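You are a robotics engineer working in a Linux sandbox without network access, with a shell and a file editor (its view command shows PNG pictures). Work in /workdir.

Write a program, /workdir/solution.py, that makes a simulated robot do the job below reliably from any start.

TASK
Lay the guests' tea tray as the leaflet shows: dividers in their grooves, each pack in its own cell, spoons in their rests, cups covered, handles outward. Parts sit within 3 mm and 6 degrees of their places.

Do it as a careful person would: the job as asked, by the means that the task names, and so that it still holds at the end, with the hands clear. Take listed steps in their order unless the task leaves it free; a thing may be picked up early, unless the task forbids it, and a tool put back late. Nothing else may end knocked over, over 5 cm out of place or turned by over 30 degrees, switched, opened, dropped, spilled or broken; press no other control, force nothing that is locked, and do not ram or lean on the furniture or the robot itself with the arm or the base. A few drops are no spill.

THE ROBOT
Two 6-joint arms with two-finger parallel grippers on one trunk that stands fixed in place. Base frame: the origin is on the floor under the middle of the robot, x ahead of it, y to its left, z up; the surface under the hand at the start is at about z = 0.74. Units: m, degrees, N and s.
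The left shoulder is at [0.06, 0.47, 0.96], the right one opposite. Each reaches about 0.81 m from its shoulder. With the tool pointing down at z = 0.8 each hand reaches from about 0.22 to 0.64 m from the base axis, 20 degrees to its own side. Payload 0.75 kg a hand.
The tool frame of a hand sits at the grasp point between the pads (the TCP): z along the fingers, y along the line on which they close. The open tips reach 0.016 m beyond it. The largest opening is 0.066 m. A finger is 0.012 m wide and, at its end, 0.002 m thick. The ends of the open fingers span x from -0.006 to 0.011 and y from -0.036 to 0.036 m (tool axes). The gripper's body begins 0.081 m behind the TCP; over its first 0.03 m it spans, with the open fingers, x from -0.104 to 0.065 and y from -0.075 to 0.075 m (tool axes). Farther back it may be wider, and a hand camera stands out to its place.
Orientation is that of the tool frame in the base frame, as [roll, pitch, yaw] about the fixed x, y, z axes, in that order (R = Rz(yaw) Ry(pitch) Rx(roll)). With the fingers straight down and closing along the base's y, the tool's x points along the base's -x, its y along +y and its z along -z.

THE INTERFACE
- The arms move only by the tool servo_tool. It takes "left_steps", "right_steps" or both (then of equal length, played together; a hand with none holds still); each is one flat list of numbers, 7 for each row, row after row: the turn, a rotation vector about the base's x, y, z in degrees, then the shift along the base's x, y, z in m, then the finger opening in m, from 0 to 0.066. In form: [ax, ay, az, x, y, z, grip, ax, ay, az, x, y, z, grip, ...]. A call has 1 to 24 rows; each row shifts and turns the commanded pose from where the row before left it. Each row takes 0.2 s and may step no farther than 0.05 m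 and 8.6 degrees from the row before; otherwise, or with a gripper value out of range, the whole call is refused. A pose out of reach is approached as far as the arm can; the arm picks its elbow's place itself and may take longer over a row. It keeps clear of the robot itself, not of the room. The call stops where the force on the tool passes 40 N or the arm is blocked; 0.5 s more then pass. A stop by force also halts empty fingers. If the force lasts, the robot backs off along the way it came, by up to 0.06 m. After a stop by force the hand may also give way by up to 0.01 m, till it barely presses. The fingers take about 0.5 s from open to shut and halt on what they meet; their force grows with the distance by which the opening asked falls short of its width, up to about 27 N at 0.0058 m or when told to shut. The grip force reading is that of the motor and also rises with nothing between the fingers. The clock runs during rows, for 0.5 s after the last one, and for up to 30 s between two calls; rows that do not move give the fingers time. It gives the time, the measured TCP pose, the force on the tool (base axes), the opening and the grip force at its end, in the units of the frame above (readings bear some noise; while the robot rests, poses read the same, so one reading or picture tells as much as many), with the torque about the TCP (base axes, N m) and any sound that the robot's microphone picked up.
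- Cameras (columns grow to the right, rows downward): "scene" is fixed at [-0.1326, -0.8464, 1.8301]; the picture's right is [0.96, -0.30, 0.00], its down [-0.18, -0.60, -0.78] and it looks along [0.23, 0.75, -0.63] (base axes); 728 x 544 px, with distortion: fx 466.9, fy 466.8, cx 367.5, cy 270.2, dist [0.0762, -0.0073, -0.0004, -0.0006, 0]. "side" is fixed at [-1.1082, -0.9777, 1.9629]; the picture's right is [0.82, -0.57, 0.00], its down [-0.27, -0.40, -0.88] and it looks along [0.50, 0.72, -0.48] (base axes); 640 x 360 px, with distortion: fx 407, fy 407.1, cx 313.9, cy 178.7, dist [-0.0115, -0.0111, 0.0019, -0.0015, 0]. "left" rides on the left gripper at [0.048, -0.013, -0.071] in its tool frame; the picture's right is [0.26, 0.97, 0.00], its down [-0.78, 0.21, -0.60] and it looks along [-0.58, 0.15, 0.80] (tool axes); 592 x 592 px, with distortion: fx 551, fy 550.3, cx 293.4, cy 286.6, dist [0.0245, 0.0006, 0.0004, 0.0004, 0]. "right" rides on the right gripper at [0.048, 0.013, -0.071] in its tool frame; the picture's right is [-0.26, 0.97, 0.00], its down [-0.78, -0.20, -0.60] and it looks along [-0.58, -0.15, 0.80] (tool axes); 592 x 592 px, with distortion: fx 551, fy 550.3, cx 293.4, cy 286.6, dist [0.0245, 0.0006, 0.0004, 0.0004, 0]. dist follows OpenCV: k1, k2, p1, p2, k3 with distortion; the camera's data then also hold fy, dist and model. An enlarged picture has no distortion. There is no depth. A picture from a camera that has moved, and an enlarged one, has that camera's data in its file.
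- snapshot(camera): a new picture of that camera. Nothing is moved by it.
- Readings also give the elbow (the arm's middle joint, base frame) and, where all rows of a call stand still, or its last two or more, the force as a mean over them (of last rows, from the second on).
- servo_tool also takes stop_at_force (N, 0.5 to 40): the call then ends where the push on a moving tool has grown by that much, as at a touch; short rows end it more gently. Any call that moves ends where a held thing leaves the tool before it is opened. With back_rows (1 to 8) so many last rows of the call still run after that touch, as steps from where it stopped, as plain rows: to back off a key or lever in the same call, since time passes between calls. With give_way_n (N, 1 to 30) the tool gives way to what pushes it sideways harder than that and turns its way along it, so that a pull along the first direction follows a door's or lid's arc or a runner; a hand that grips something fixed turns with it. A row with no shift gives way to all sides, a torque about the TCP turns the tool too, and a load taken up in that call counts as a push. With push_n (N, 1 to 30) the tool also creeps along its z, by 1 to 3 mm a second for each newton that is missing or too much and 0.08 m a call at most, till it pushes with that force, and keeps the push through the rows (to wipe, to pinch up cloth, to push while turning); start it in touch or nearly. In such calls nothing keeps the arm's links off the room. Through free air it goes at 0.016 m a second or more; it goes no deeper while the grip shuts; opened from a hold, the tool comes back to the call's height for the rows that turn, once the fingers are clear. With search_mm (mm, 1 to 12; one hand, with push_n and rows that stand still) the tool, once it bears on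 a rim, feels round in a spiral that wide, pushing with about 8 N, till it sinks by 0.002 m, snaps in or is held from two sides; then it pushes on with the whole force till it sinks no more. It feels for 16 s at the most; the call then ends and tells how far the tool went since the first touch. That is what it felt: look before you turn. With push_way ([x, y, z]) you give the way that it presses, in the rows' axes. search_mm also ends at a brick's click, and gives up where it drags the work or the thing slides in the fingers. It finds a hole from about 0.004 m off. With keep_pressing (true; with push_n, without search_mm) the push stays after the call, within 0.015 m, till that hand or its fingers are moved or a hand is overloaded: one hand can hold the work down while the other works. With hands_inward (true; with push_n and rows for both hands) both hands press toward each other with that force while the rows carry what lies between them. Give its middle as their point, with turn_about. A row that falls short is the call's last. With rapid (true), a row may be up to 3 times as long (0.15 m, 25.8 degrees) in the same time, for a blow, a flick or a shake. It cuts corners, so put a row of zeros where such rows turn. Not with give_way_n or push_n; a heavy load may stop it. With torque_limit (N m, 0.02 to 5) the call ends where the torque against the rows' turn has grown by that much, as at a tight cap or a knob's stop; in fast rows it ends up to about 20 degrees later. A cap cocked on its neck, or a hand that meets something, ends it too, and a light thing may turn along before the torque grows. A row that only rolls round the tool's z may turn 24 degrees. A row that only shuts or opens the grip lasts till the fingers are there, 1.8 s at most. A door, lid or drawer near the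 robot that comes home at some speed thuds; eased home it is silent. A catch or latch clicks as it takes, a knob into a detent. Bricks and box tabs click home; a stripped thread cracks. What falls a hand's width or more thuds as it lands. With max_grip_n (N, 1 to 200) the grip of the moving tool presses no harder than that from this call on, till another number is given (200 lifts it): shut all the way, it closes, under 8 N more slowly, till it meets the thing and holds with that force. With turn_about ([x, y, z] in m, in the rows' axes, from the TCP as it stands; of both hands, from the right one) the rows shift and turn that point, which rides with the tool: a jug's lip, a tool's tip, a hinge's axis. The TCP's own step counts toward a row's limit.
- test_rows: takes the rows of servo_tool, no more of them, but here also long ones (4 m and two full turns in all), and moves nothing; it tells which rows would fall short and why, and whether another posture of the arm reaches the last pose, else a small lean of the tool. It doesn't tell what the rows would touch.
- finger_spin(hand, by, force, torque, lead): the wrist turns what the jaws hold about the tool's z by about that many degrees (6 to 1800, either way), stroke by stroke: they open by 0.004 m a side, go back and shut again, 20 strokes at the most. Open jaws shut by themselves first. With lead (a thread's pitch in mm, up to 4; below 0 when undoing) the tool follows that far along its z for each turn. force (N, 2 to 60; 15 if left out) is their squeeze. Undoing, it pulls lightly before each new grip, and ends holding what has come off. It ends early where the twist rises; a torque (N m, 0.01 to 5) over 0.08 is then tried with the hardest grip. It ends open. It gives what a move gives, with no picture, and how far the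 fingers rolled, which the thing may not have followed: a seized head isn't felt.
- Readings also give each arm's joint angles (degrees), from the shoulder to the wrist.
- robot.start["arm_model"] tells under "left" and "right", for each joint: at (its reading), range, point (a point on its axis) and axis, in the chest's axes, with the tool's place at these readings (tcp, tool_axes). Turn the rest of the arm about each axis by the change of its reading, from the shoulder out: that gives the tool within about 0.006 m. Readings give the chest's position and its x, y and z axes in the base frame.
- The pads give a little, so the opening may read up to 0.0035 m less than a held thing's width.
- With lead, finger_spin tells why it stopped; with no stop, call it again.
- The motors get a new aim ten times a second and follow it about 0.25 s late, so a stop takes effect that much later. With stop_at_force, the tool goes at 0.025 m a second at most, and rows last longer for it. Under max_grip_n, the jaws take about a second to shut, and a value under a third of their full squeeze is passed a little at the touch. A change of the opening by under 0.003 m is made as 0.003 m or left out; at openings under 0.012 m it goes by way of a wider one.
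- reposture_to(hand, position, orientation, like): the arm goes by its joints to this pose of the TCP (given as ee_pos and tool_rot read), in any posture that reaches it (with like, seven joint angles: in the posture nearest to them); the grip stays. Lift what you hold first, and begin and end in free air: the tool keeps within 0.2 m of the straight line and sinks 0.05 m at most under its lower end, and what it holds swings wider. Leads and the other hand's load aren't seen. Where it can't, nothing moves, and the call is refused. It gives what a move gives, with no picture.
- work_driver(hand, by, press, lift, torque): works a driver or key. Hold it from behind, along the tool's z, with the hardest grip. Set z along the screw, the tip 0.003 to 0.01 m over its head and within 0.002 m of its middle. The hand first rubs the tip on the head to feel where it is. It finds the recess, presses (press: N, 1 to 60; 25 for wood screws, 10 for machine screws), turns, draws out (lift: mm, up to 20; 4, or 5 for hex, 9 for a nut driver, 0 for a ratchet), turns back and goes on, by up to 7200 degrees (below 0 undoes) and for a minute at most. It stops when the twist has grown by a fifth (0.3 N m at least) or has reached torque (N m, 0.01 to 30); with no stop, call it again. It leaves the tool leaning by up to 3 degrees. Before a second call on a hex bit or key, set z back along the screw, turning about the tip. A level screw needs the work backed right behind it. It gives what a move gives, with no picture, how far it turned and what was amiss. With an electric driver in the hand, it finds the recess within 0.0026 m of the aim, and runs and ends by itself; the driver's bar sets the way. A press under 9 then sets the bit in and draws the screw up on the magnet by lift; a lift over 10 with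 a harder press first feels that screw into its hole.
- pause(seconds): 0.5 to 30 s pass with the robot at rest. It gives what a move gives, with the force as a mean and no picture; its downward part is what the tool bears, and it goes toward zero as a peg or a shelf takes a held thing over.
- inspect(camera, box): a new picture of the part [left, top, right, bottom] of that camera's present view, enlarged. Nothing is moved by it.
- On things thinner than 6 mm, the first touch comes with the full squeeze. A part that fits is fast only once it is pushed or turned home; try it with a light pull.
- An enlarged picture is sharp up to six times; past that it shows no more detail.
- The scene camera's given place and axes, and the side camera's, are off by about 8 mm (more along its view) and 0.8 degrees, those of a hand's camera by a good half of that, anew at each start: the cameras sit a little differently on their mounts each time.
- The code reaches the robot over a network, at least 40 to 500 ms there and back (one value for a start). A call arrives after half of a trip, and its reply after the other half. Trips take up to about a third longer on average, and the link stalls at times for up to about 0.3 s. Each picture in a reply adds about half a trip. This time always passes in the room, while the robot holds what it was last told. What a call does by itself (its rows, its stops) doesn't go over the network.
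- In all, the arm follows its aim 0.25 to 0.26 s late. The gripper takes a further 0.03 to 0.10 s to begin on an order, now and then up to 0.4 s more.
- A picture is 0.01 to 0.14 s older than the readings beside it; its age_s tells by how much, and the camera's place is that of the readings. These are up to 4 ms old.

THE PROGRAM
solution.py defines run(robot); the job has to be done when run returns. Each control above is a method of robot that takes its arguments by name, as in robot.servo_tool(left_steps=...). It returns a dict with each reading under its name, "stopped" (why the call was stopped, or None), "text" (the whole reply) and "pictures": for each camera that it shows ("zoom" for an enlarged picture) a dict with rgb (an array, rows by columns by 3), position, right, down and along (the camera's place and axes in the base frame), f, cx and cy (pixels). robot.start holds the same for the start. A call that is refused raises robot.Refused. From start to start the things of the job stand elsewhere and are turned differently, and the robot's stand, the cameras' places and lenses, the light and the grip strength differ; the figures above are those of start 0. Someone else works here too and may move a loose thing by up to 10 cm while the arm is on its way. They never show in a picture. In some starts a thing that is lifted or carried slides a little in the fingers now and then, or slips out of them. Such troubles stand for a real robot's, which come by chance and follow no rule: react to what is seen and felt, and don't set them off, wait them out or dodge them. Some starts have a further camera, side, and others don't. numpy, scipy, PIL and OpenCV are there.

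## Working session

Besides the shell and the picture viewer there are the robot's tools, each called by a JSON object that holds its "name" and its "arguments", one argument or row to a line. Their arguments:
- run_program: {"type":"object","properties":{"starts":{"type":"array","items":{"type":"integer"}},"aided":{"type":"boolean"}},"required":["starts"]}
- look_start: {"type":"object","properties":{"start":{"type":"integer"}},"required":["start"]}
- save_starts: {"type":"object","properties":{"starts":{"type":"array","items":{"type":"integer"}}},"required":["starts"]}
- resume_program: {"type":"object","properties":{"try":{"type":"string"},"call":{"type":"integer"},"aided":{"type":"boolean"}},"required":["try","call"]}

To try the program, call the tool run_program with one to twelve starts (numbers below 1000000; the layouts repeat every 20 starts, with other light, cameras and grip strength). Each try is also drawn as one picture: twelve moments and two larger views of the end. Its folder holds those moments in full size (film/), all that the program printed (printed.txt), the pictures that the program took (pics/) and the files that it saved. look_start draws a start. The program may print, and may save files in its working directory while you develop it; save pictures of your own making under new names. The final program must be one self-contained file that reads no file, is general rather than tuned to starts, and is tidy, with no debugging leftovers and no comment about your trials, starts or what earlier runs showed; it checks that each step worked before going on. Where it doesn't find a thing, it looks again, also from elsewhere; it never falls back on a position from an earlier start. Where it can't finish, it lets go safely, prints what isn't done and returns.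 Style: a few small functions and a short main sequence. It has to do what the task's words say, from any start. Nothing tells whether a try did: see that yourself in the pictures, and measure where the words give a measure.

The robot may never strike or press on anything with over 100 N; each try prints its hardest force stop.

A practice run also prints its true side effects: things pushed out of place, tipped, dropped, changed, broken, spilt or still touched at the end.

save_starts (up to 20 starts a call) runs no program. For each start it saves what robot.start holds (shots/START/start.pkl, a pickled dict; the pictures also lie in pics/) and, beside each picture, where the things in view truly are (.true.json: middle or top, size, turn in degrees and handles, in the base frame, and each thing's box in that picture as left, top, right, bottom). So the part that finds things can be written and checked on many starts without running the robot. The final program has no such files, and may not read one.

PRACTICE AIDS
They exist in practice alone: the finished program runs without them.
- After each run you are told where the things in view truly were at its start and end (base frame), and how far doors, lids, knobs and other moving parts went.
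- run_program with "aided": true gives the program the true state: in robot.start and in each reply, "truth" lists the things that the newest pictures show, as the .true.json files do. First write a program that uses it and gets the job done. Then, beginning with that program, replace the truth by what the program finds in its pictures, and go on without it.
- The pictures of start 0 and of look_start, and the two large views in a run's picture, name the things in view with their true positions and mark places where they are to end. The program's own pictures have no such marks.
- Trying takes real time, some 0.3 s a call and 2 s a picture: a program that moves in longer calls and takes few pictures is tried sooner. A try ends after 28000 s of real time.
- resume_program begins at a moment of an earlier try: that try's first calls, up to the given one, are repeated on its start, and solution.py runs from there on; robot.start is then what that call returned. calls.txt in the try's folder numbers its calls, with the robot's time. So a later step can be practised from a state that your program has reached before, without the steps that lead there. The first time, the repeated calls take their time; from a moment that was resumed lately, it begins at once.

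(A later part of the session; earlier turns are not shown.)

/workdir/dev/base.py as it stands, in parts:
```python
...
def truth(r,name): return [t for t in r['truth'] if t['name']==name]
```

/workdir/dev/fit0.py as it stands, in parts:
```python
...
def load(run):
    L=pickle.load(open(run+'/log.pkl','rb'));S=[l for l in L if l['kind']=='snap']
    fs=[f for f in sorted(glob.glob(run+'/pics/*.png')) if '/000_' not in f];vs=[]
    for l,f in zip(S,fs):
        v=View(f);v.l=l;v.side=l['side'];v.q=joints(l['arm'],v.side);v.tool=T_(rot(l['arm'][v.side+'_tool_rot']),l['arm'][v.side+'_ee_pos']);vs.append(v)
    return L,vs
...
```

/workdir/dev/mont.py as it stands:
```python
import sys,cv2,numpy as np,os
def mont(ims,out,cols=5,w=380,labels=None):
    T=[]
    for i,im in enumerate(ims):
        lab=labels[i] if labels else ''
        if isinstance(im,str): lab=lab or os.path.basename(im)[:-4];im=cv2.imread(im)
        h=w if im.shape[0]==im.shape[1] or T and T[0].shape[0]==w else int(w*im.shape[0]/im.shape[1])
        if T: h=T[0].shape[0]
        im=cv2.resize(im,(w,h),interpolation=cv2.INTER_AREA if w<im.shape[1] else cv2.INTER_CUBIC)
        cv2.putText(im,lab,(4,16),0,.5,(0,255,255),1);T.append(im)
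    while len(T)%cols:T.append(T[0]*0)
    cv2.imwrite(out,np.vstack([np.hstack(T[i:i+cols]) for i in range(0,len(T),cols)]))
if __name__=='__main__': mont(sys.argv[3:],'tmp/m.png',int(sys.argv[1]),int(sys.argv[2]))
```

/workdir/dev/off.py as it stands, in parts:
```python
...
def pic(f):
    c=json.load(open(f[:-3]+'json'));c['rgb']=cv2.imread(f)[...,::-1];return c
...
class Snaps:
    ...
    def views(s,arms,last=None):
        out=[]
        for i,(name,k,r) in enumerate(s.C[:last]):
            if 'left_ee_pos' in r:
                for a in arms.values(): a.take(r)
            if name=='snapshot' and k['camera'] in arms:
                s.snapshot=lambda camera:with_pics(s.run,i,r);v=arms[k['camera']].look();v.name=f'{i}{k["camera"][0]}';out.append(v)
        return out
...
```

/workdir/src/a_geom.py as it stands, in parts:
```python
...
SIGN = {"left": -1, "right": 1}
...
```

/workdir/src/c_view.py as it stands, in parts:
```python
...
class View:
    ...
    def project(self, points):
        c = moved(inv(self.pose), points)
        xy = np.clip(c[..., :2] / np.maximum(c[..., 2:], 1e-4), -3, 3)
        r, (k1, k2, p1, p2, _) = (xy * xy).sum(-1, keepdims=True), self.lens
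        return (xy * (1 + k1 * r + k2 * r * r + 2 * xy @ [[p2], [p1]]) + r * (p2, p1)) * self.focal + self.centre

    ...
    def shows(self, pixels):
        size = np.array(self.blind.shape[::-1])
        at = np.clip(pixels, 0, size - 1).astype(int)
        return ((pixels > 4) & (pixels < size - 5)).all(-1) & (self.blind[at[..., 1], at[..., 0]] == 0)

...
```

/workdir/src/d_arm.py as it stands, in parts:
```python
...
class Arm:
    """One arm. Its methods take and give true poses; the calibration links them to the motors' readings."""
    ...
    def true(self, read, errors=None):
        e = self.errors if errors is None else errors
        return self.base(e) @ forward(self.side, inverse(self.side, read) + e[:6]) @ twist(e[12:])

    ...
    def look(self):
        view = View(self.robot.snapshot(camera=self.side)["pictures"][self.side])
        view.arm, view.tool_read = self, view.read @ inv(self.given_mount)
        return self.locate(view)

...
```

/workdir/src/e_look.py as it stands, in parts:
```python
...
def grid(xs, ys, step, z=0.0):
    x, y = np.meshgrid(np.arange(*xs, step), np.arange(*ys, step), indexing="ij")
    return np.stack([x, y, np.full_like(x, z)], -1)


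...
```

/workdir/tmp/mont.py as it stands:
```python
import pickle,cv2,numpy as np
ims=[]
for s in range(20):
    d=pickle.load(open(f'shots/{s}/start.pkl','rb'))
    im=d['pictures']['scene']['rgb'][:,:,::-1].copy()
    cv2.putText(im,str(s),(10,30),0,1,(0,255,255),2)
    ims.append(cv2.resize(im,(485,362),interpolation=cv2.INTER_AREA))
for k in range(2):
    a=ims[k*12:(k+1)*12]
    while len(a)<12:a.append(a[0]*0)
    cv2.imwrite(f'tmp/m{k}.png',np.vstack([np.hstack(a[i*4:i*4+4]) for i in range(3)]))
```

```bash
cd /workdir; cat src/a_geom.py src/b_shape.py
```

```text
"""Lays the guests' tea tray as the leaflet shows.

The hand cameras find the tray and the parts by fitting their known shapes to the pictures.
The tray also serves as the target on which both arms are calibrated.
Lengths are metres (shapes are written in millimetres), angles degrees, poses 4 x 4 matrices.
"""
import functools
import itertools

import cv2
import numpy as np
from scipy.optimize import least_squares
from scipy.spatial import ConvexHull
from scipy.spatial.transform import Rotation

MM = 0.001
TABLE = 0.74
BOARD = TABLE + 0.008
OPEN = 0.066


# ---------------------------------------------------------------- poses

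def turn(axis, angle):
    i, j = {"x": (1, 2), "y": (2, 0), "z": (0, 1)}[axis]
    a = np.radians(angle)
    T = np.tile(np.eye(4), np.shape(a) + (1, 1))
    T[..., i, i] = T[..., j, j] = np.cos(a)
    T[..., j, i], T[..., i, j] = np.sin(a), -np.sin(a)
    return T


def shift(x=0.0, y=0.0, z=0.0):
    p = np.stack(np.broadcast_arrays(x, y, z), -1)
    T = np.tile(np.eye(4), p.shape[:-1] + (1, 1))
    T[..., :3, 3] = p
    return T


def pose(R, p):
    T = shift(*p)
    T[:3, :3] = R
    return T


def twist(x):
    """The pose with rotation vector x[:3] (radians) and shift x[3:]."""
    return pose(Rotation.from_rotvec(x[:3]).as_matrix(), x[3:])


def untwist(T):
    return np.r_[Rotation.from_matrix(T[:3, :3]).as_rotvec(), T[:3, 3]]


def inv(T):
    return np.linalg.inv(T)


def moved(T, points):
    return points @ np.swapaxes(T[..., :3, :3], -1, -2) + T[..., None, :3, 3]


def norm(v):
    return np.linalg.norm(v, axis=-1)


def unit(v):
    return v / (norm(v)[..., None] + 1e-12)


def heading(T):
    return np.degrees(np.arctan2(T[1, 0], T[0, 0]))


def tilt(T):
    return np.degrees(np.arccos(np.clip(T[..., 2, 2], -1, 1)))


def spread(degrees, millimetres):
    """Standard deviations of a twist."""
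    return np.r_[np.radians(degrees) * np.ones(3), np.multiply(millimetres, MM) * np.ones(3)]


# ---------------------------------------------------------------- kinematics

UPPER, FORE, HAND, BEND = 0.30594, 0.3, 0.1997, 11.31
SIGN = {"left": -1, "right": 1}
JOINT_LOW, JOINT_HIGH = (-100, -98, 24, -125, 12, -168), (150, 66, 168, 125, 121, 168)


def shoulder(side):
    return np.array([0.06, -SIGN[side] * 0.47, 0.96])


def links(side, q):
    """Poses of the elbow, the wrist and the tool at joint angles q."""
    s, q = SIGN[side], np.moveaxis(q, -1, 0)
    elbow = shift(*shoulder(side)) @ turn("z", s * q[0]) @ turn("y", q[1] + BEND) @ shift(z=UPPER)
    wrist = elbow @ turn("y", q[2] - BEND - 90) @ shift(FORE)
    hand = wrist @ turn("x", s * q[3]) @ turn("y", q[4]) @ turn("x", s * q[5])
    return elbow, wrist, hand @ turn("y", 90) @ shift(z=HAND)


def forward(side, q):
    return links(side, q)[2]


def inverse(side, T):
    """Joint angles for tool poses; beyond its reach the arm comes out stretched."""
    s, w = SIGN[side], T[..., :3, 3] - HAND * T[..., :3, 2] - shoulder(side)
    waist = np.degrees(np.arctan2(w[..., 1], w[..., 0]))
    bend = np.arccos(np.clip((norm(w) ** 2 - UPPER ** 2 - FORE ** 2) / (2 * UPPER * FORE), -1, 1))
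    lift = np.arctan2(norm(w[..., :2]), w[..., 2]) - np.arctan2(FORE * np.sin(bend), UPPER + FORE * np.cos(bend))
    M = turn("y", 90 - np.degrees(lift + bend)) @ turn("z", -waist) @ T @ turn("y", -90)
    return np.stack([s * waist, np.degrees(lift) - BEND, np.degrees(bend) + BEND,
                     s * np.degrees(np.arctan2(M[..., 1, 0], -M[..., 2, 0])),
                     np.degrees(np.arccos(np.clip(M[..., 0, 0], -1, 1))),
                     s * np.degrees(np.arctan2(M[..., 0, 1], M[..., 0, 2]))], -1)


def slack(q):
    """Degrees left to the nearest joint limit."""
    return np.minimum(q - JOINT_LOW, JOINT_HIGH - q).min(-1)


# ---------------------------------------------------------------- shapes

def edge(a, b, n1, n2, sharp=True, step=4.0):
    """Samples of an edge as rows of point, direction, the two faces' normals and sharpness."""
    a, b = np.array(a, float), np.array(b, float)
    count = max(1, int(norm(b - a) / step))
    along = (np.arange(count)[:, None] + 0.5) / count
    return np.c_[(a + along * (b - a)) * MM, np.tile(np.r_[unit(b - a), n1, n2, sharp], (count, 1))]


def convex(corners, sharp=True, step=4.0):
    hull, rows = ConvexHull(corners), []
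    for face, k in itertools.product(range(len(hull.simplices)), range(3)):
        other = hull.neighbors[face, k]
        m, n = hull.equations[[face, other], :3]
        if face < other and m @ n < 0.999:
            rows.append(edge(*hull.points[np.delete(hull.simplices[face], k)], m, n, sharp, step))
    return np.vstack(rows), hull.points * MM


def block(x0, x1, y0, y1, z0, z1, step=4.0):
    return convex(list(itertools.product((x0, x1), (y0, y1), (z0, z1))), step=step)


def lathe(*profile, at=np.eye(4), facets=40):
    """A round body from (radius, height) points that run from its foot over its outside."""
    line = np.array([(r, 0, z) for r, z in profile], float)
    normals = np.cross((0, 1, 0), unit(np.diff(line, axis=0)))
    rings = [np.r_[p * MM, 0, 1, 0, m, n, m @ n < 0.8] for p, m, n in zip(line[1:-1], normals, normals[1:])]
    half = turn("z", 180 / facets)[:3, :3]
    ribs = [edge(a, b, half @ n, n @ half, False) for a, b, n in zip(line, line[1:], normals) if abs(n[2]) < 0.99]
    rows = np.vstack(rings + ribs)
    turns = turn("z", np.arange(facets) * 360 / facets)
    rows = np.vstack([placed(at @ T, rows) for T in turns])
    return rows, moved(at @ turns[::2], line * MM).reshape(-1, 3)


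def rod(a, b, radius):
    """A tube between two points (x, z) of the plane y = 0."""
    d = np.subtract(b, a)
    at = shift(a[0] * MM, 0, a[1] * MM) @ turn("y", np.degrees(np.arctan2(*d)))
    rows, corners = lathe((0, 0), (radius, 0), (radius, norm(d)), (0, norm(d)), at=at, facets=12)
    return rows[rows[:, 12] == 0], corners


def ring(x, y, z, radius, upright=False):
    """A circular edge on a level face, or on an upright round one."""
    normal = (1, 0, 0) if upright else (0, 0, 1)
    row = np.r_[radius * MM, 0, 0, 0, 1, 0, normal, normal, 1][None]
    return np.vstack([placed(shift(x * MM, y * MM, z * MM) @ turn("z", a), row) for a in range(0, 360, 9)])


def placed(T, rows):
    vectors = rows[:, :12].reshape(-1, 4, 3) @ T[:3, :3].T
    vectors[:, 0] += T[:3, 3]
    vectors[:, 1] = unit(vectors[:, 1])
    return np.c_[vectors.reshape(-1, 12), rows[:, 12]]


class Shape:
    """A union of convex pieces: its edge samples, and the corners and planes of each piece."""

    def __init__(self, *pieces, marks=()):
        self.hulls = [corners[ConvexHull(corners).vertices] for _, corners in pieces]
        planes = [np.unique(ConvexHull(h).equations.round(6), axis=0) for h in self.hulls]
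        self.planes, self.firsts = np.vstack(planes), np.cumsum([0] + [len(p) for p in planes[:-1]])
        self.corners = np.vstack(self.hulls)
        self.radius = norm(self.corners).max()
        rows = np.vstack([rows for rows, _ in pieces])
        p, m, n = rows[:, :3], rows[:, 6:9] * MM / 5, rows[:, 9:12] * MM / 5
        filled = sum(self.depth(p + step) > 0 for step in (m + n, m - n, n - m))
        self.edges = np.vstack([rows[(filled % 2 == 0) | (abs((m * n).sum(1)) > 1e-9)], *marks])

    def depth(self, points):
        """How far points lie inside the shape (negative: outside)."""
        beyond = points @ self.planes[:, :3].T + self.planes[:, 3]
        return -np.maximum.reduceat(beyond, self.firsts, axis=1).min(1)

    def hides(self, points, eye, margin):
        """Which points the shape, grown by the margin, hides from the eye."""
        a = points @ self.planes[:, :3].T + self.planes[:, 3] - margin
        b = self.planes[:, :3] @ eye + self.planes[:, 3] - margin
        cross = a / (a - b + 1e-12)
        enters = np.maximum.reduceat(np.where(a > 0, np.where(b > 0, 2, cross), 0), self.firsts, axis=1)
        leaves = np.minimum.reduceat(np.where(b > 0, cross, 1), self.firsts, axis=1)
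        return (enters < leaves).any(1)


def spoon_rests(xs, ys, z):
    pieces = []
    for x, y in itertools.product(xs, ys):
        pieces.append(block(x - 10.3, x + 10.3, y - 3, y + 3, z, z + 12, 3))
        pieces += [block(x + 6.4 * s, x + 10.3 * s, y - 3, y + 3, z + 12, z + 18, 3) for s in (-1, 1)]
    return pieces


def tray_shape():
    pieces = [block(-170, 170, -120, 120, 0, 20, 7), *spoon_rests((-50, 50), (-29, -90), 20)]
    for s in (-1, 1):
        pieces += [block(-170, 170, 114 * s, 120 * s, 20, 26, 7), block(164 * s, 170 * s, -114, 114, 20, 26, 7),
                   block(-156, 4, 76 + 29 * s, 76 + 33 * s, 20, 50, 5), block(-76 + 74 * s, -76 + 80 * s, 47, 105, 20, 50, 5)]
        pieces += [block(a, b, 76 + 25 * s, 76 + 29 * s, 20, 50)
                   for a, b in ((-150, -116.5), (-111.5, -78.5), (-73.5, -40.5), (-35.5, -2))]
    recesses = (110, 68, 27), (108, -40, 31), (-108, -40, 31), (0, -18, 17), (0, -78, 17)
    return Shape(*pieces, marks=[ring(x, y, 20, r) for x, y, r in recesses])


def finger(s, gap):
    """The outline of a finger's blade, then the bulge behind it."""
    blade = [(x, y, 15) for x in (-0.3, 9.5) for y in (-0.2, 1.6)] + [(x, y, -35) for x in (-18.7, 19.2) for y in (5, 24.3)]
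    bulge = [(x * k, y, z) for k in (-1, 1) for y in (5, 24.5) for x, z in ((18, -29), (29, -35), (33, -46), (21, -76))]
    rows, corners = convex([(x, s * (y + gap / 2), z) for x, y, z in blade], False, 1.0)
    return (rows[rows[:, 2] > -0.026], corners), (rows[:0], np.array([(x, s * (y + gap / 2), z) for x, y, z in bulge]) * MM)


@functools.cache
def fingers(gap):
    return Shape(*finger(-1, gap), *finger(1, gap))


HANDLE = (29, 22), (43, 25), (49, 32), (49, 51), (43, 57), (29, 57)
BOWL = shift(0, 41 * MM) @ np.diag([1, 17.5 / 12, 1, 1])
TRAY = tray_shape()
RACK_BOARD = Shape(block(-120, 120, -150, 150, 0, 8, 7), block(-100, 100, -37, 37, 8, 24, 5))
SPOON_BOARD = Shape(block(-120, 120, -150, 150, 0, 8, 7), *spoon_rests((-90, -35), (-120, -59), 8))
DIVIDER = Shape(block(-1.85, 1.85, -28.25, 28.25, 0, 48, 3))
PACK = Shape(block(-16, 16, -24, 24, 0, 66, 3))
MILK = Shape(lathe((0, 0), (13.9, 0), (17, 26.4), (0, 26.4)), lathe((0, 26.4), (18.5, 26.4), (18.5, 27.3), (0, 27.3)))
BOTTLE = Shape(lathe((0, 0), (26.1, 0), (26.1, 100), (14, 126), (0, 126)), lathe((0, 128), (15, 128), (15, 142), (0, 142)),
               marks=[ring(0, 0, 40.5, 26.1, True), ring(0, 0, 85.5, 26.1, True)])
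SPOON = Shape(block(-4.3, 4.3, -58, 24, 0, 3, 3), lathe((0, -1), (6, -1), (12, 3.5), (0, 3.5), at=BOWL))
CUP = Shape(lathe((0, 0), (30, 0), (30, 66), (0, 66)), *[rod(a, b, 3.5) for a, b in zip(HANDLE, HANDLE[1:])],
            marks=[ring(0, 0, 66, 26.5)])
COVER = Shape(lathe((0, 0), (25, 0), (25, 6), (0, 6)), lathe((0, 6), (31, 6), (31, 8.5), (8, 12.5), (0, 12.5)),
              lathe((0, 12.5), (8, 12.5), (8, 26), (7, 28.8), (0, 28.8)))
PALM = Shape(block(-22, 22, -75, 75, -100, -76), block(38, 66, -24, 24, -94, -69), block(-114, -35, -36, 36, -141, -98),
             block(-38, 38, -38, 38, -228, -100))
```

```bash
cd /workdir; cat src/c_view.py src/d_arm.py src/e_look.py
```

```text
# ---------------------------------------------------------------- fitting shapes to pictures

class View:
    """A picture with the pose of its camera."""

    def __init__(self, picture):
        self.rgb = np.ascontiguousarray(picture["rgb"], np.uint8)
        axes = np.array([picture["right"], picture["down"], picture["along"]]).T
        self.read = self.pose = pose(Rotation.from_matrix(axes).as_matrix(), picture["position"])
        self.focal = np.array([picture["f"], picture.get("fy", picture["f"])])
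        self.centre = np.array([picture["cx"], picture["cy"]])
        self.lens = np.array(picture.get("dist", np.zeros(5)))
        self.blind = np.zeros(self.rgb.shape[:2], np.uint8)

    def project(self, points):
        c = moved(inv(self.pose), points)
        xy = np.clip(c[..., :2] / np.maximum(c[..., 2:], 1e-4), -3, 3)
        r, (k1, k2, p1, p2, _) = (xy * xy).sum(-1, keepdims=True), self.lens
        return (xy * (1 + k1 * r + k2 * r * r + 2 * xy @ [[p2], [p1]]) + r * (p2, p1)) * self.focal + self.centre

    def mask(self, shape, T, margin):
        """Marks the pixels that a shape near the camera covers."""
        size = np.array(self.blind.shape[::-1])
        grid = np.stack(np.meshgrid(*[np.arange(1.5, n, 4) for n in size]), -1)
        xy = (grid.reshape(-1, 2) - self.centre) / self.focal
        xy /= 1 + self.lens[0] * (xy * xy).sum(1, keepdims=True)
        C = inv(T) @ self.pose
        hidden = shape.hides(moved(C, np.c_[xy, np.ones(len(xy))]), C[:3, 3], margin)
        self.blind = cv2.dilate(cv2.resize(np.uint8(hidden.reshape(grid.shape[:2])), size), np.ones((5, 5)))

    def shows(self, pixels):
        size = np.array(self.blind.shape[::-1])
        at = np.clip(pixels, 0, size - 1).astype(int)
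        return ((pixels > 4) & (pixels < size - 5)).all(-1) & (self.blind[at[..., 1], at[..., 0]] == 0)

    def outline(self, shape, T, others=()):
        """The visible edge samples of a shape: points in its frame, pixels and pixel normals."""
        eye, e = (inv(T) @ self.pose)[:3, 3], shape.edges
        a, b = (((eye - e[:, :3]) * e[:, k:k + 3]).sum(1) > 0 for k in (6, 9))
        e = e[np.where(e[:, 12] > 0, a | b, a != b)]
        e = e[self.shows(self.project(moved(T, e[:, :3])))]
        e = e[~shape.hides(e[:, :3], eye, -0.4 * MM)]
        for other, at, margin in others:
            back = inv(at)
            e = e[~other.hides(moved(back @ T, e[:, :3]), (back @ self.pose)[:3, 3], margin)]
        pixels = self.project(moved(T, e[:, :3]))
        along = unit(self.project(moved(T, e[:, :3] + 1e-4 * e[:, 3:6])) - pixels)
        return e[:, :3], pixels, along[:, ::-1] * (-1, 1)

    def nearest_edges(self, pixels, normals, reach):
        """Offset along each normal to the likeliest edge, and that edge's clarity (0 to 1)."""
        half = int(3 * reach + 3)
        steps, side = np.arange(-half, half + 1), normals[:, None, ::-1] * (1, -1)
        lines = pixels[:, None] + steps[:, None] * normals[:, None]
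        strips = [cv2.remap(self.rgb, (lines + k * side).astype(np.float32), None, cv2.INTER_LINEAR,
                            borderMode=cv2.BORDER_REPLICATE).astype(np.float32) for k in (-2.6, -1.3, 0, 1.3, 2.6)]
        mean = sum(strips) / 5
        across = norm(mean[:, 2:] - mean[:, :-2])
        lengthwise = norm(strips[0] + strips[1] - strips[3] - strips[4])[:, 2:-2] / 2
        before, here, after = across[:, :-2], across[:, 1:-1], across[:, 2:]
        contrast = np.maximum(here - 0.5 * lengthwise, 0) / (mean[:, 2:-2].mean(2) + 25)
        clarity = ((here >= after) & (here > before)) * contrast ** 2 / (contrast ** 2 + 0.15 ** 2)
        at = np.arange(len(pixels)), (clarity * np.exp(-0.3 * (steps[2:-2] / reach) ** 2)).argmax(1)
        fine = 0.5 * (before - after)[at] / ((before + after - 2 * here)[at] - 1e-6)
        return steps[2:-2][at[1]] + np.clip(fine, -0.5, 0.5), clarity[at]

    def sensitivity(self, T, points, normals):
        """How a twist of the pose T moves its points along their pixel normals."""
        C = inv(self.pose) @ T
        c, n = moved(C, points), normals * self.focal
        g = np.c_[n / c[:, 2:], -(n * c[:, :2]).sum(1) / c[:, 2] ** 2] @ C[:3, :3]
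        return np.c_[np.cross(points, g), g]


def fit(shape, start, views, reaches, freedom, others=()):
    """Fits a pose to the pictures' edges, coarse to fine. Gives pose, share of edges met, information."""
    T, prior = start, np.diag(freedom ** -2.0)
    for reach in reaches:
        rows = []
        for view in views:
            points, pixels, normals = view.outline(shape, T, others)
            if len(points):
                rows.append(np.c_[view.sensitivity(T, points, normals), np.array(view.nearest_edges(pixels, normals, reach)).T])
        if not rows:
            return start, 0.0, prior
        rows = np.vstack(rows)
        J, offset, clarity, x = rows[:, :6], rows[:, 6], rows[:, 7], np.zeros(6)
        for _ in range(4):
            weight = clarity / (1 + ((offset - J @ x) / (0.8 * reach)) ** 2) ** 2 / reach ** 2
            information = J.T @ (J * weight[:, None]) + prior
            x = np.linalg.solve(information, J.T @ (weight * offset) - prior @ untwist(inv(start) @ T))
        T = T @ twist(x)
    return T, (clarity * np.exp(-0.5 * (offset - J @ x) ** 2)).sum() / (len(rows) + 15), information


# ---------------------------------------------------------------- the arms

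PLAY = np.array([0.2, 0.8, 0.4, 0.3, 0.3, 0.3])
ERROR_SPREAD = np.r_[2, 2, 2, 2, 2, 4, spread((0.4, 0.4, 0.01), 2), spread(0.3, 0.7)]


class Stopped(Exception):
    """A move ended early."""


class Arm:
    """One arm. Its methods take and give true poses; the calibration links them to the motors' readings."""

    def __init__(self, robot, side):
        self.robot, self.side, self.errors = robot, side, np.zeros(18)
        self.take(robot.start)
        self.aim, self.gap, self.sag = self.read, OPEN, np.zeros(6)
        self.sample = View(robot.start["pictures"][side])
        self.mount = self.given_mount = inv(self.read) @ self.sample.read

    def take(self, reply):
        R = Rotation.from_euler("xyz", reply[self.side + "_tool_rot"], degrees=True).as_matrix()
        self.read, self.width = pose(R, reply[self.side + "_ee_pos"]), reply[self.side + "_width"]
        self.force, self.angles = np.array(reply[self.side + "_ft_force"]), inverse(self.side, self.read)

    def base(self, errors):
        return shift(*shoulder(self.side)) @ twist(errors[6:12]) @ shift(*-shoulder(self.side))

    def true(self, read, errors=None):
        e = self.errors if errors is None else errors
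        return self.base(e) @ forward(self.side, inverse(self.side, read) + e[:6]) @ twist(e[12:])

    def solve(self, T):
        """Motor angles for true tool poses."""
        return inverse(self.side, inv(self.base(self.errors)) @ T @ inv(twist(self.errors[12:]))) - self.errors[:6]

    @property
    def tool(self):
        return self.true(self.read)

    def look(self):
        view = View(self.robot.snapshot(camera=self.side)["pictures"][self.side])
        view.arm, view.tool_read = self, view.read @ inv(self.given_mount)
        return self.locate(view)

    def locate(self, view):
        tool = self.true(view.tool_read)
        view.pose = tool @ self.mount
        view.mask(fingers(round(self.width / MM)), tool, 1 * MM)
        return view

    def send(self, poses, **options):
        """Plays commanded poses, one a row."""
        for first in range(0, len(poses), 24):
            rows = []
            for T in poses[first:first + 24]:
                spin = np.degrees(untwist(T @ inv(self.aim))[:3]).round(1)
                step = (T[:3, 3] - self.aim[:3, 3]).round(4)
                self.aim = pose(Rotation.from_rotvec(spin, degrees=True).as_matrix() @ self.aim[:3, :3], self.aim[:3, 3] + step)
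                rows += [*spin, *step, self.gap]
            reply = self.robot.servo_tool(**{self.side + "_steps": [float(v) for v in rows]}, **options)
            self.take(reply)
            if reply["stopped"]:
                self.aim = self.read
                raise Stopped(reply["stopped"])

    def follow(self, waypoints, pace=1.0, **options):
        """Goes through motor angles, the last leg with the joints' play taken up."""
        way = np.sign(waypoints[-1] - np.vstack([self.angles, *waypoints])[-2])
        goals = [q + self.sag for q in waypoints[:-1]] + [waypoints[-1] + self.sag + way * PLAY]
        poses, start = [], inverse(self.side, self.aim)
        for goal in goals:
            poses += leg(self.side, start, goal, pace)
            start = goal
        self.send(poses, **options)


def leg(side, start, goal, pace):
    """Row poses from one set of joint angles to another, eased at both ends."""
    T = forward(side, np.linspace(start, goal, 41))
    spin = Rotation.from_matrix(T[1:, :3, :3] @ T[:-1, :3, :3].swapaxes(1, 2)).magnitude()
    length = np.r_[0, np.maximum(norm(np.diff(T[:, :3, 3], axis=0)) / 0.048, np.degrees(spin) / 8.2).cumsum()] / pace
    count = int(length[-1]) + 2
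    speeds = np.minimum(1, np.minimum(np.arange(count) + 0.5, count - np.arange(count) - 0.5))
    share = np.interp(speeds.cumsum() / speeds.sum() * length[-1], length, np.linspace(0, 1, 41))
    return list(forward(side, start + share[:, None] * (goal - start)))


# ---------------------------------------------------------------- choosing where to look from

def grid(xs, ys, step, z=0.0):
    x, y = np.meshgrid(np.arange(*xs, step), np.arange(*ys, step), indexing="ij")
    return np.stack([x, y, np.full_like(x, z)], -1)


@functools.cache
def outlooks(side):
    """Tool poses high above everything on the table, in all manner of directions."""
    u = np.random.default_rng(0).uniform((-40, 0.2, 0.94, -45, -25, -180), (80, 0.58, 1.16, 30, 25, 180), (3200, 6)).T
    T = (shift(*shoulder(side)[:2]) @ turn("z", SIGN[side] * u[0]) @ shift(u[1], 0, u[2])
         @ turn("x", u[4]) @ turn("y", 180 - u[3]) @ turn("z", u[5]))
    hand, q = moved(T, PALM.corners), inverse(side, T)
    safe = (hand[..., 2].min(1) > 0.94) & (hand[..., 0].max(1) < 0.66) & (T[:, 0, 3] > 0.2)
    return T[safe & (slack(q) > 8) & (abs(q[:, 3]) < 60) & (q[:, 4] > 30)]


def best_outlook(arm, points, earlier, near):
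    """The tool pose that adds most to what the earlier views show of the points."""
    T = outlooks(arm.side)
    cameras, lens = T @ arm.mount, arm.sample
    rays = cameras[:, None, :3, 3] - points
    worth = lens.shows(lens.project(moved(lens.pose @ inv(cameras), points))) * unit(rays)[..., 2] * np.minimum(1, near / norm(rays))
    for view in earlier:
        apart = norm(unit(rays) - unit(view.pose[:3, 3] - points))
        worth = worth * np.where(view.shows(view.project(points)), np.clip(apart, 0.15, 0.55), 1)
    effort = abs(arm.solve(T) - arm.angles).max(1)
    return T[(worth.sum(1) / (1 + effort / 400)).argmax()]
```

```bash
cd /workdir; cat dev/debug.py dev/x_survey.py dev/off.py dev/v1.py; cat build.sh
```

```text
import pickle as _pk, time as _tm, traceback as _tb
np.set_printoptions(precision=3, suppress=True, linewidth=200)
class Recorder:
    def __init__(s, robot):
        s.r, s.Refused, s.start, s.f, s.n, s.truth = robot, robot.Refused, robot.start, open('calls.pkl', 'wb'), 0, robot.start.get('truth')
        s.keep('start', {}, robot.start)
    def keep(s, name, k, r):
        d = {a: b for a, b in r.items() if a != 'pictures'}
        d['pictures'] = {c: {a: b for a, b in p.items() if a != 'rgb'} for c, p in r.get('pictures', {}).items()}
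        s.last = d; s.truth = d.get('truth', s.truth)
        _pk.dump((name, k, d), s.f); s.f.flush()
    def __getattr__(s, name):
        def call(**k):
            s.n += 1
            try: r = getattr(s.r, name)(**k)
            except s.Refused as e:
                _pk.dump((name, k, {'refused': str(e)}), s.f); raise
            s.keep(name, k, r); return r
        return call
_run = run
def run(robot):
    global REC
    REC = robot if hasattr(robot, 'replay') else Recorder(robot)
    _run(REC)
    import resource; print('cpu %.0f s, %d MB' % (_tm.process_time(), resource.getrusage(0).ru_maxrss / 1024))
def run(robot):
    arms={s:Arm(robot,s) for s in SIGN}
    park={s:arms[s].solve(shift(.25,-SIGN[s]*.45,1.08)@turn('y',180)) for s in SIGN}
    arms['right'].follow([park['right']])
    for s,ys in(('left',(-.12,.70)),('right',(-.55,.25))):
        a=arms[s];a.locate_sample=None;a.sample.mask(fingers(66),a.sample.pose@inv(a.mount),2*MM)
        P=grid((.25,.73),ys,.06,.77).reshape(-1,3);seen=[]
        for i in range(8):
            q=a.solve(best_outlook(a,P,seen,.38))
            a.follow([q]);seen.append(a.look())
        a.follow([park[s]])
"""offline helpers on top of src/*"""
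import sys,os,glob,json,pickle,time
sys.path.insert(0,'/workdir/dev')
from mont import mont
def src(*names):
    for n in names: exec(compile(open(n).read(),n,'exec'),globals())
src(*sorted(glob.glob('/workdir/src/[a-z]_*.py')))
np.set_printoptions(precision=3,suppress=True,linewidth=200)
def read_tool(r,side): return pose(Rotation.from_euler('xyz',r[side+'_tool_rot'],degrees=True).as_matrix(),r[side+'_ee_pos'])
def pic(f):
    c=json.load(open(f[:-3]+'json'));c['rgb']=cv2.imread(f)[...,::-1];return c
def load_old(run):
    L=pickle.load(open(run+'/log.pkl','rb'));S=[l for l in L if l['kind']=='snap']
    fs=[f for f in sorted(glob.glob(run+'/pics/*.png')) if '/000_' not in f];vs=[]
    for l,f in zip(S,fs):
        v=View(pic(f));v.name=os.path.basename(f)[:-4];v.side=l['side'];v.tool=read_tool(l['arm'],v.side);v.width=l['arm'][v.side+'_width'];v.l=l;vs.append(v)
    return L,vs
def darkmask(vs):
    m=np.percentile([v.rgb.max(2) for v in vs],85,axis=0)<45
    m=cv2.dilate(cv2.morphologyEx(m.astype(np.uint8),cv2.MORPH_CLOSE,np.ones((41,41))),np.ones((13,13)))
    for v in vs: v.blind=m
def draw(v,items,s=1,box=None,gamma=.7,others=()):
    im=(255*(v.rgb[...,::-1]/255)**gamma).astype(np.uint8)
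    x0,y0,w=(0,0,im.shape[0]) if box is None else box
    M=np.array([[s,0,-x0*s],[0,s,-y0*s]],float);im=cv2.warpAffine(im,M,(int(w*s*(im.shape[1]/im.shape[0] if box is None else 1)),int(w*s)),flags=cv2.INTER_CUBIC)
    for k,(sh,T) in enumerate(items):
        _,u,n=v.outline(sh,T,others)
        for p in (u-(x0,y0))*s: cv2.circle(im,tuple(np.int32(p*16)),15,[(0,255,255),(255,0,255),(0,0,255),(255,255,0)][k%4],-1,cv2.LINE_AA,4)
    return im
def crop(v,sh,T,size=400,pad=1.25,items=None,**k):
    u=v.project(moved(T,sh.corners));c=(u.min(0)+u.max(0))/2;w=(u.max(0)-u.min(0)).max()*pad
    return cv2.resize(draw(v,[(sh,T)] if items is None else items,size/w,(c[0]-w/2,c[1]-w/2,w),**k),(size,size))

def calls(run):
    out=[]
    with open(run+'/calls.pkl','rb') as f:
        while True:
            try: out.append(pickle.load(f))
            except EOFError: return out
def with_pics(run,i,r):
    r=dict(r);r['pictures']={c:dict(p,rgb=cv2.imread(f'{run}/pics/{i:03d}_{c}.png')[...,::-1]) for c,p in r.get('pictures',{}).items()};return r
class Snaps:
    """feeds the recorded snapshots of a run"""
    def __init__(s,run): s.run,s.C=run,calls(run);s.start=with_pics(run,0,s.C[0][2]);s.truth=s.start.get('truth')
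    def views(s,arms,last=None):
        out=[]
        for i,(name,k,r) in enumerate(s.C[:last]):
            if 'left_ee_pos' in r:
                for a in arms.values(): a.take(r)
            if name=='snapshot' and k['camera'] in arms:
                s.snapshot=lambda camera:with_pics(s.run,i,r);v=arms[k['camera']].look();v.name=f'{i}{k["camera"][0]}';out.append(v)
        return out
    def truths(s):
        seen={}
        for _,_,r in s.C:
            for t in r.get('truth',[]): seen[t['name'],tuple(np.round(t['centre'],3))]=t
        return list(seen.values())
def dataset(run):
    S=Snaps(run);arms={s:Arm(S,s) for s in SIGN};return S,arms,S.views(arms)
import off;from off import *
ims=[]
for run in sorted(glob.glob('runs/013_*')):
    if run.endswith('t10'): continue
    S,arms,vs=dataset(run);P=grid((.2,.8),(-.58,.72),.0021,.75)[::-1,::-1];st=[]
    for v in vs:
        u=v.project(P);im=cv2.remap(v.rgb,u.astype(np.float32),None,cv2.INTER_LINEAR).astype(np.float32);im[~v.shows(u)]=np.nan;st.append(im)
    im=np.nan_to_num(np.nanmedian(st,0)).astype(np.uint8)[...,::-1].copy();cv2.putText(im,run[14:],(3,18),0,.6,(0,255,255),2);ims.append(im)
ims.append(ims[0]*0)
cv2.imwrite('tmp/m.png',np.vstack([np.hstack(ims[i:i+3]) for i in range(0,12,3)]))
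#!/bin/bash
# build.sh [extra files...] : src + extras -> solution.py
cd /workdir && cat src/[a-z]_*.py "$@" > solution.py && python -m py_compile solution.py
```

```bash
cd /workdir; sed -i "s/calls.pkl/log.pkl/" dev/debug.py dev/off.py
python - <<'E'
import re
s=open('dev/off.py').read()
s=s.replace("def with_pics(run,i,r):\n    r=dict(r);r['pictures']={c:dict(p,rgb=cv2.imread(f'{run}/pics/{i:03d}_{c}.png')[...,::-1]) for c,p in r.get('pictures',{}).items()};return r\n",
"def with_pics(run,i,r):\n    r=dict(r);r['pictures']={c:dict(p,rgb=cv2.imread(f'{run}/pics/{i:03d}_{c}.png')[...,::-1]) for c,p in r.get('pictures',{}).items()};return r\n")
s+='''
class Survey:
    """013 dataset: pictures only"""
    def __init__(s,n):
        s.n=n;s.run=f'/workdir/runs/013_start{n}';s.start=pickle.load(open(f'/workdir/shots/{n}/start.pkl','rb'))
        s.arms={k:Arm(s,k) for k in SIGN};s.views=[]
        for f in sorted(glob.glob(s.run+'/pics/*.png')):
            if '/000_' in f: continue
            side=f[:-4].split('_')[-1];s.snapshot=lambda camera:{'pictures':{side:pic(f)}}
            v=s.arms[side].look();v.name=os.path.basename(f)[:5];s.views.append(v)
        seen={}
        for f in glob.glob(f'/workdir/shots/{n}/pics/*.true.json'):
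            d=json.load(open(f));d=d['things'] if isinstance(d,dict) else d
            for t in d: seen[t['name'],tuple(np.round(t['centre'],3))]=t
        s.truth=list(seen.values())
SET=[0,1,2,3,4,5,7,11,13,15,18]
'''
open('dev/off.py','w').write(s)
E
cat > dev/v1.py <<'E'
import off;from off import *
ims=[]
for n in SET:
    S=Survey(n);P=grid((.2,.8),(-.58,.72),.0021,.75)[::-1,::-1];st=[]
    for v in S.views:
        u=v.project(P);im=cv2.remap(v.rgb,u.astype(np.float32),None,cv2.INTER_LINEAR).astype(np.float32);im[~v.shows(u)]=np.nan;st.append(im)
    im=np.nan_to_num(np.nanmedian(st,0)).astype(np.uint8)[...,::-1].copy();cv2.putText(im,str(n),(3,18),0,.6,(0,255,255),2);ims.append(im)
ims.append(ims[0]*0)
cv2.imwrite('tmp/m.png',np.vstack([np.hstack(ims[i:i+3]) for i in range(0,12,3)]))
print([(t['name'],t['centre']) for t in S.truth]);print(S.truth[0])
E
rm -f tmp/m.png; python dev/v1.py 2>&1 | tail -8
```

```text
/workdir/dev/v1.py:7: RuntimeWarning: All-NaN slice encountered
  im=np.nan_to_num(np.nanmedian(st,0)).astype(np.uint8)[...,::-1].copy();cv2.putText(im,str(n),(3,18),0,.6,(0,255,255),2);ims.append(im)
[('tea tray', [0.457, 0.02, 0.765]), ('divider', [0.459, 0.43, 0.772]), ('divider', [0.459, 0.355, 0.772]), ('divider', [0.459, 0.28, 0.772]), ('green tea pack', [0.564, 0.323, 0.781]), ('breakfast tea pack', [0.619, 0.519, 0.756]), ('coffee pack', [0.582, 0.25, 0.781]), ('sugar pack', [0.59, 0.415, 0.781]), ('tea cup', [0.569, -0.224, 0.781]), ('cup cover', [0.474, -0.365, 0.762]), ('milk portion', [0.31, 0.444, 0.762]), ('coffee spoon', [0.384, -0.205, 0.761]), ('tea cup', [0.59, -0.357, 0.781]), ('cup cover', [0.37, -0.422, 0.761]), ('milk portion', [0.277, 0.249, 0.756]), ('coffee spoon', [0.384, -0.26, 0.761])]
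{'name': 'tea tray', 'centre': [0.457, 0.02, 0.765], 'size': [0.34, 0.24, 0.05], 'yaw': -86.0, 'tilt': 0, 'foot_top_z': [0.74, 0.79], 'box': [-16, -23, 446, 345]}
```

View /workdir/tmp/m.png

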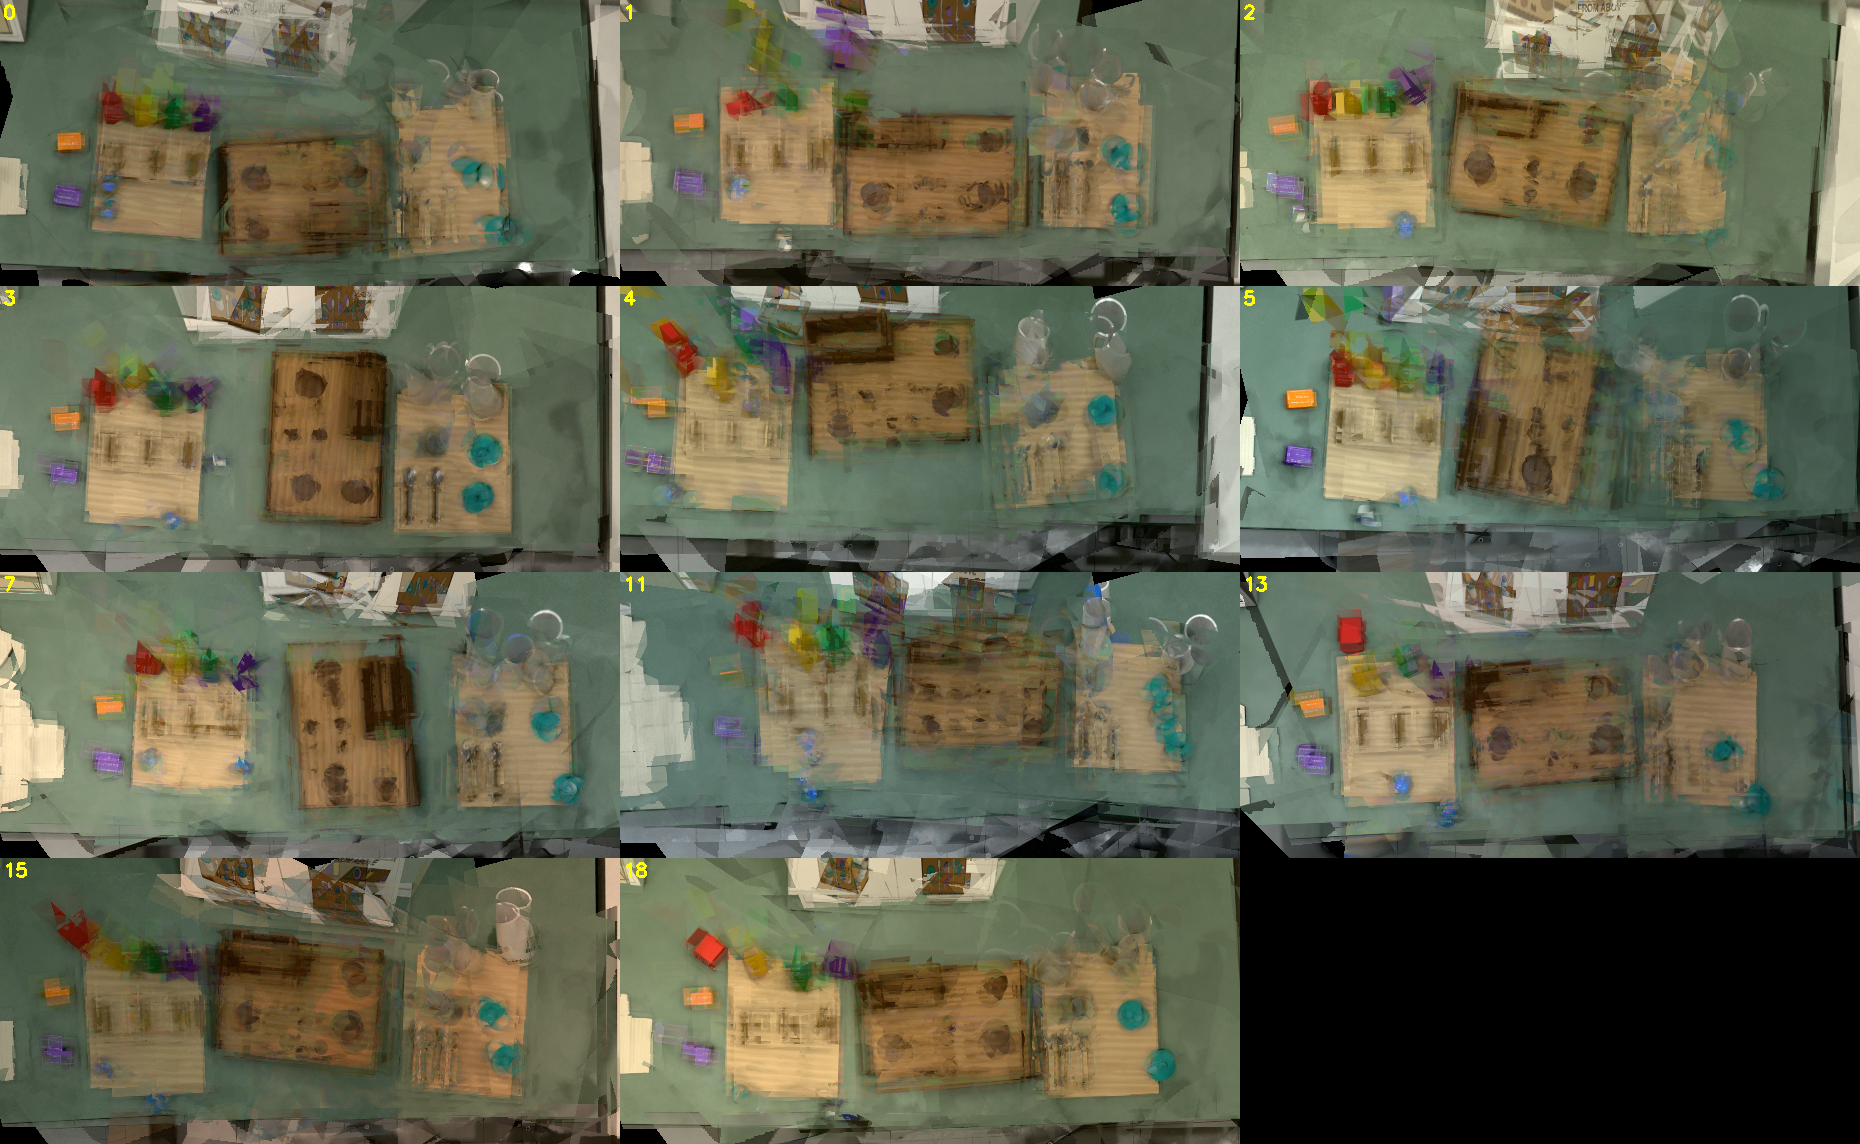

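```bash
cd /workdir; rm -f tmp/m.png; ls runs/013_start11/pics/*.png | wc -l; python dev/mont.py 4 400 $(ls runs/013_start11/pics/*.png | grep -v /000_ | sed -n '1p;3p;5p;7p;9p;11p;13p;15p') $(ls runs/013_start18/pics/*.png | grep -v /000_ | sed -n '2p;4p;10p;12p')
```

```text
20
```

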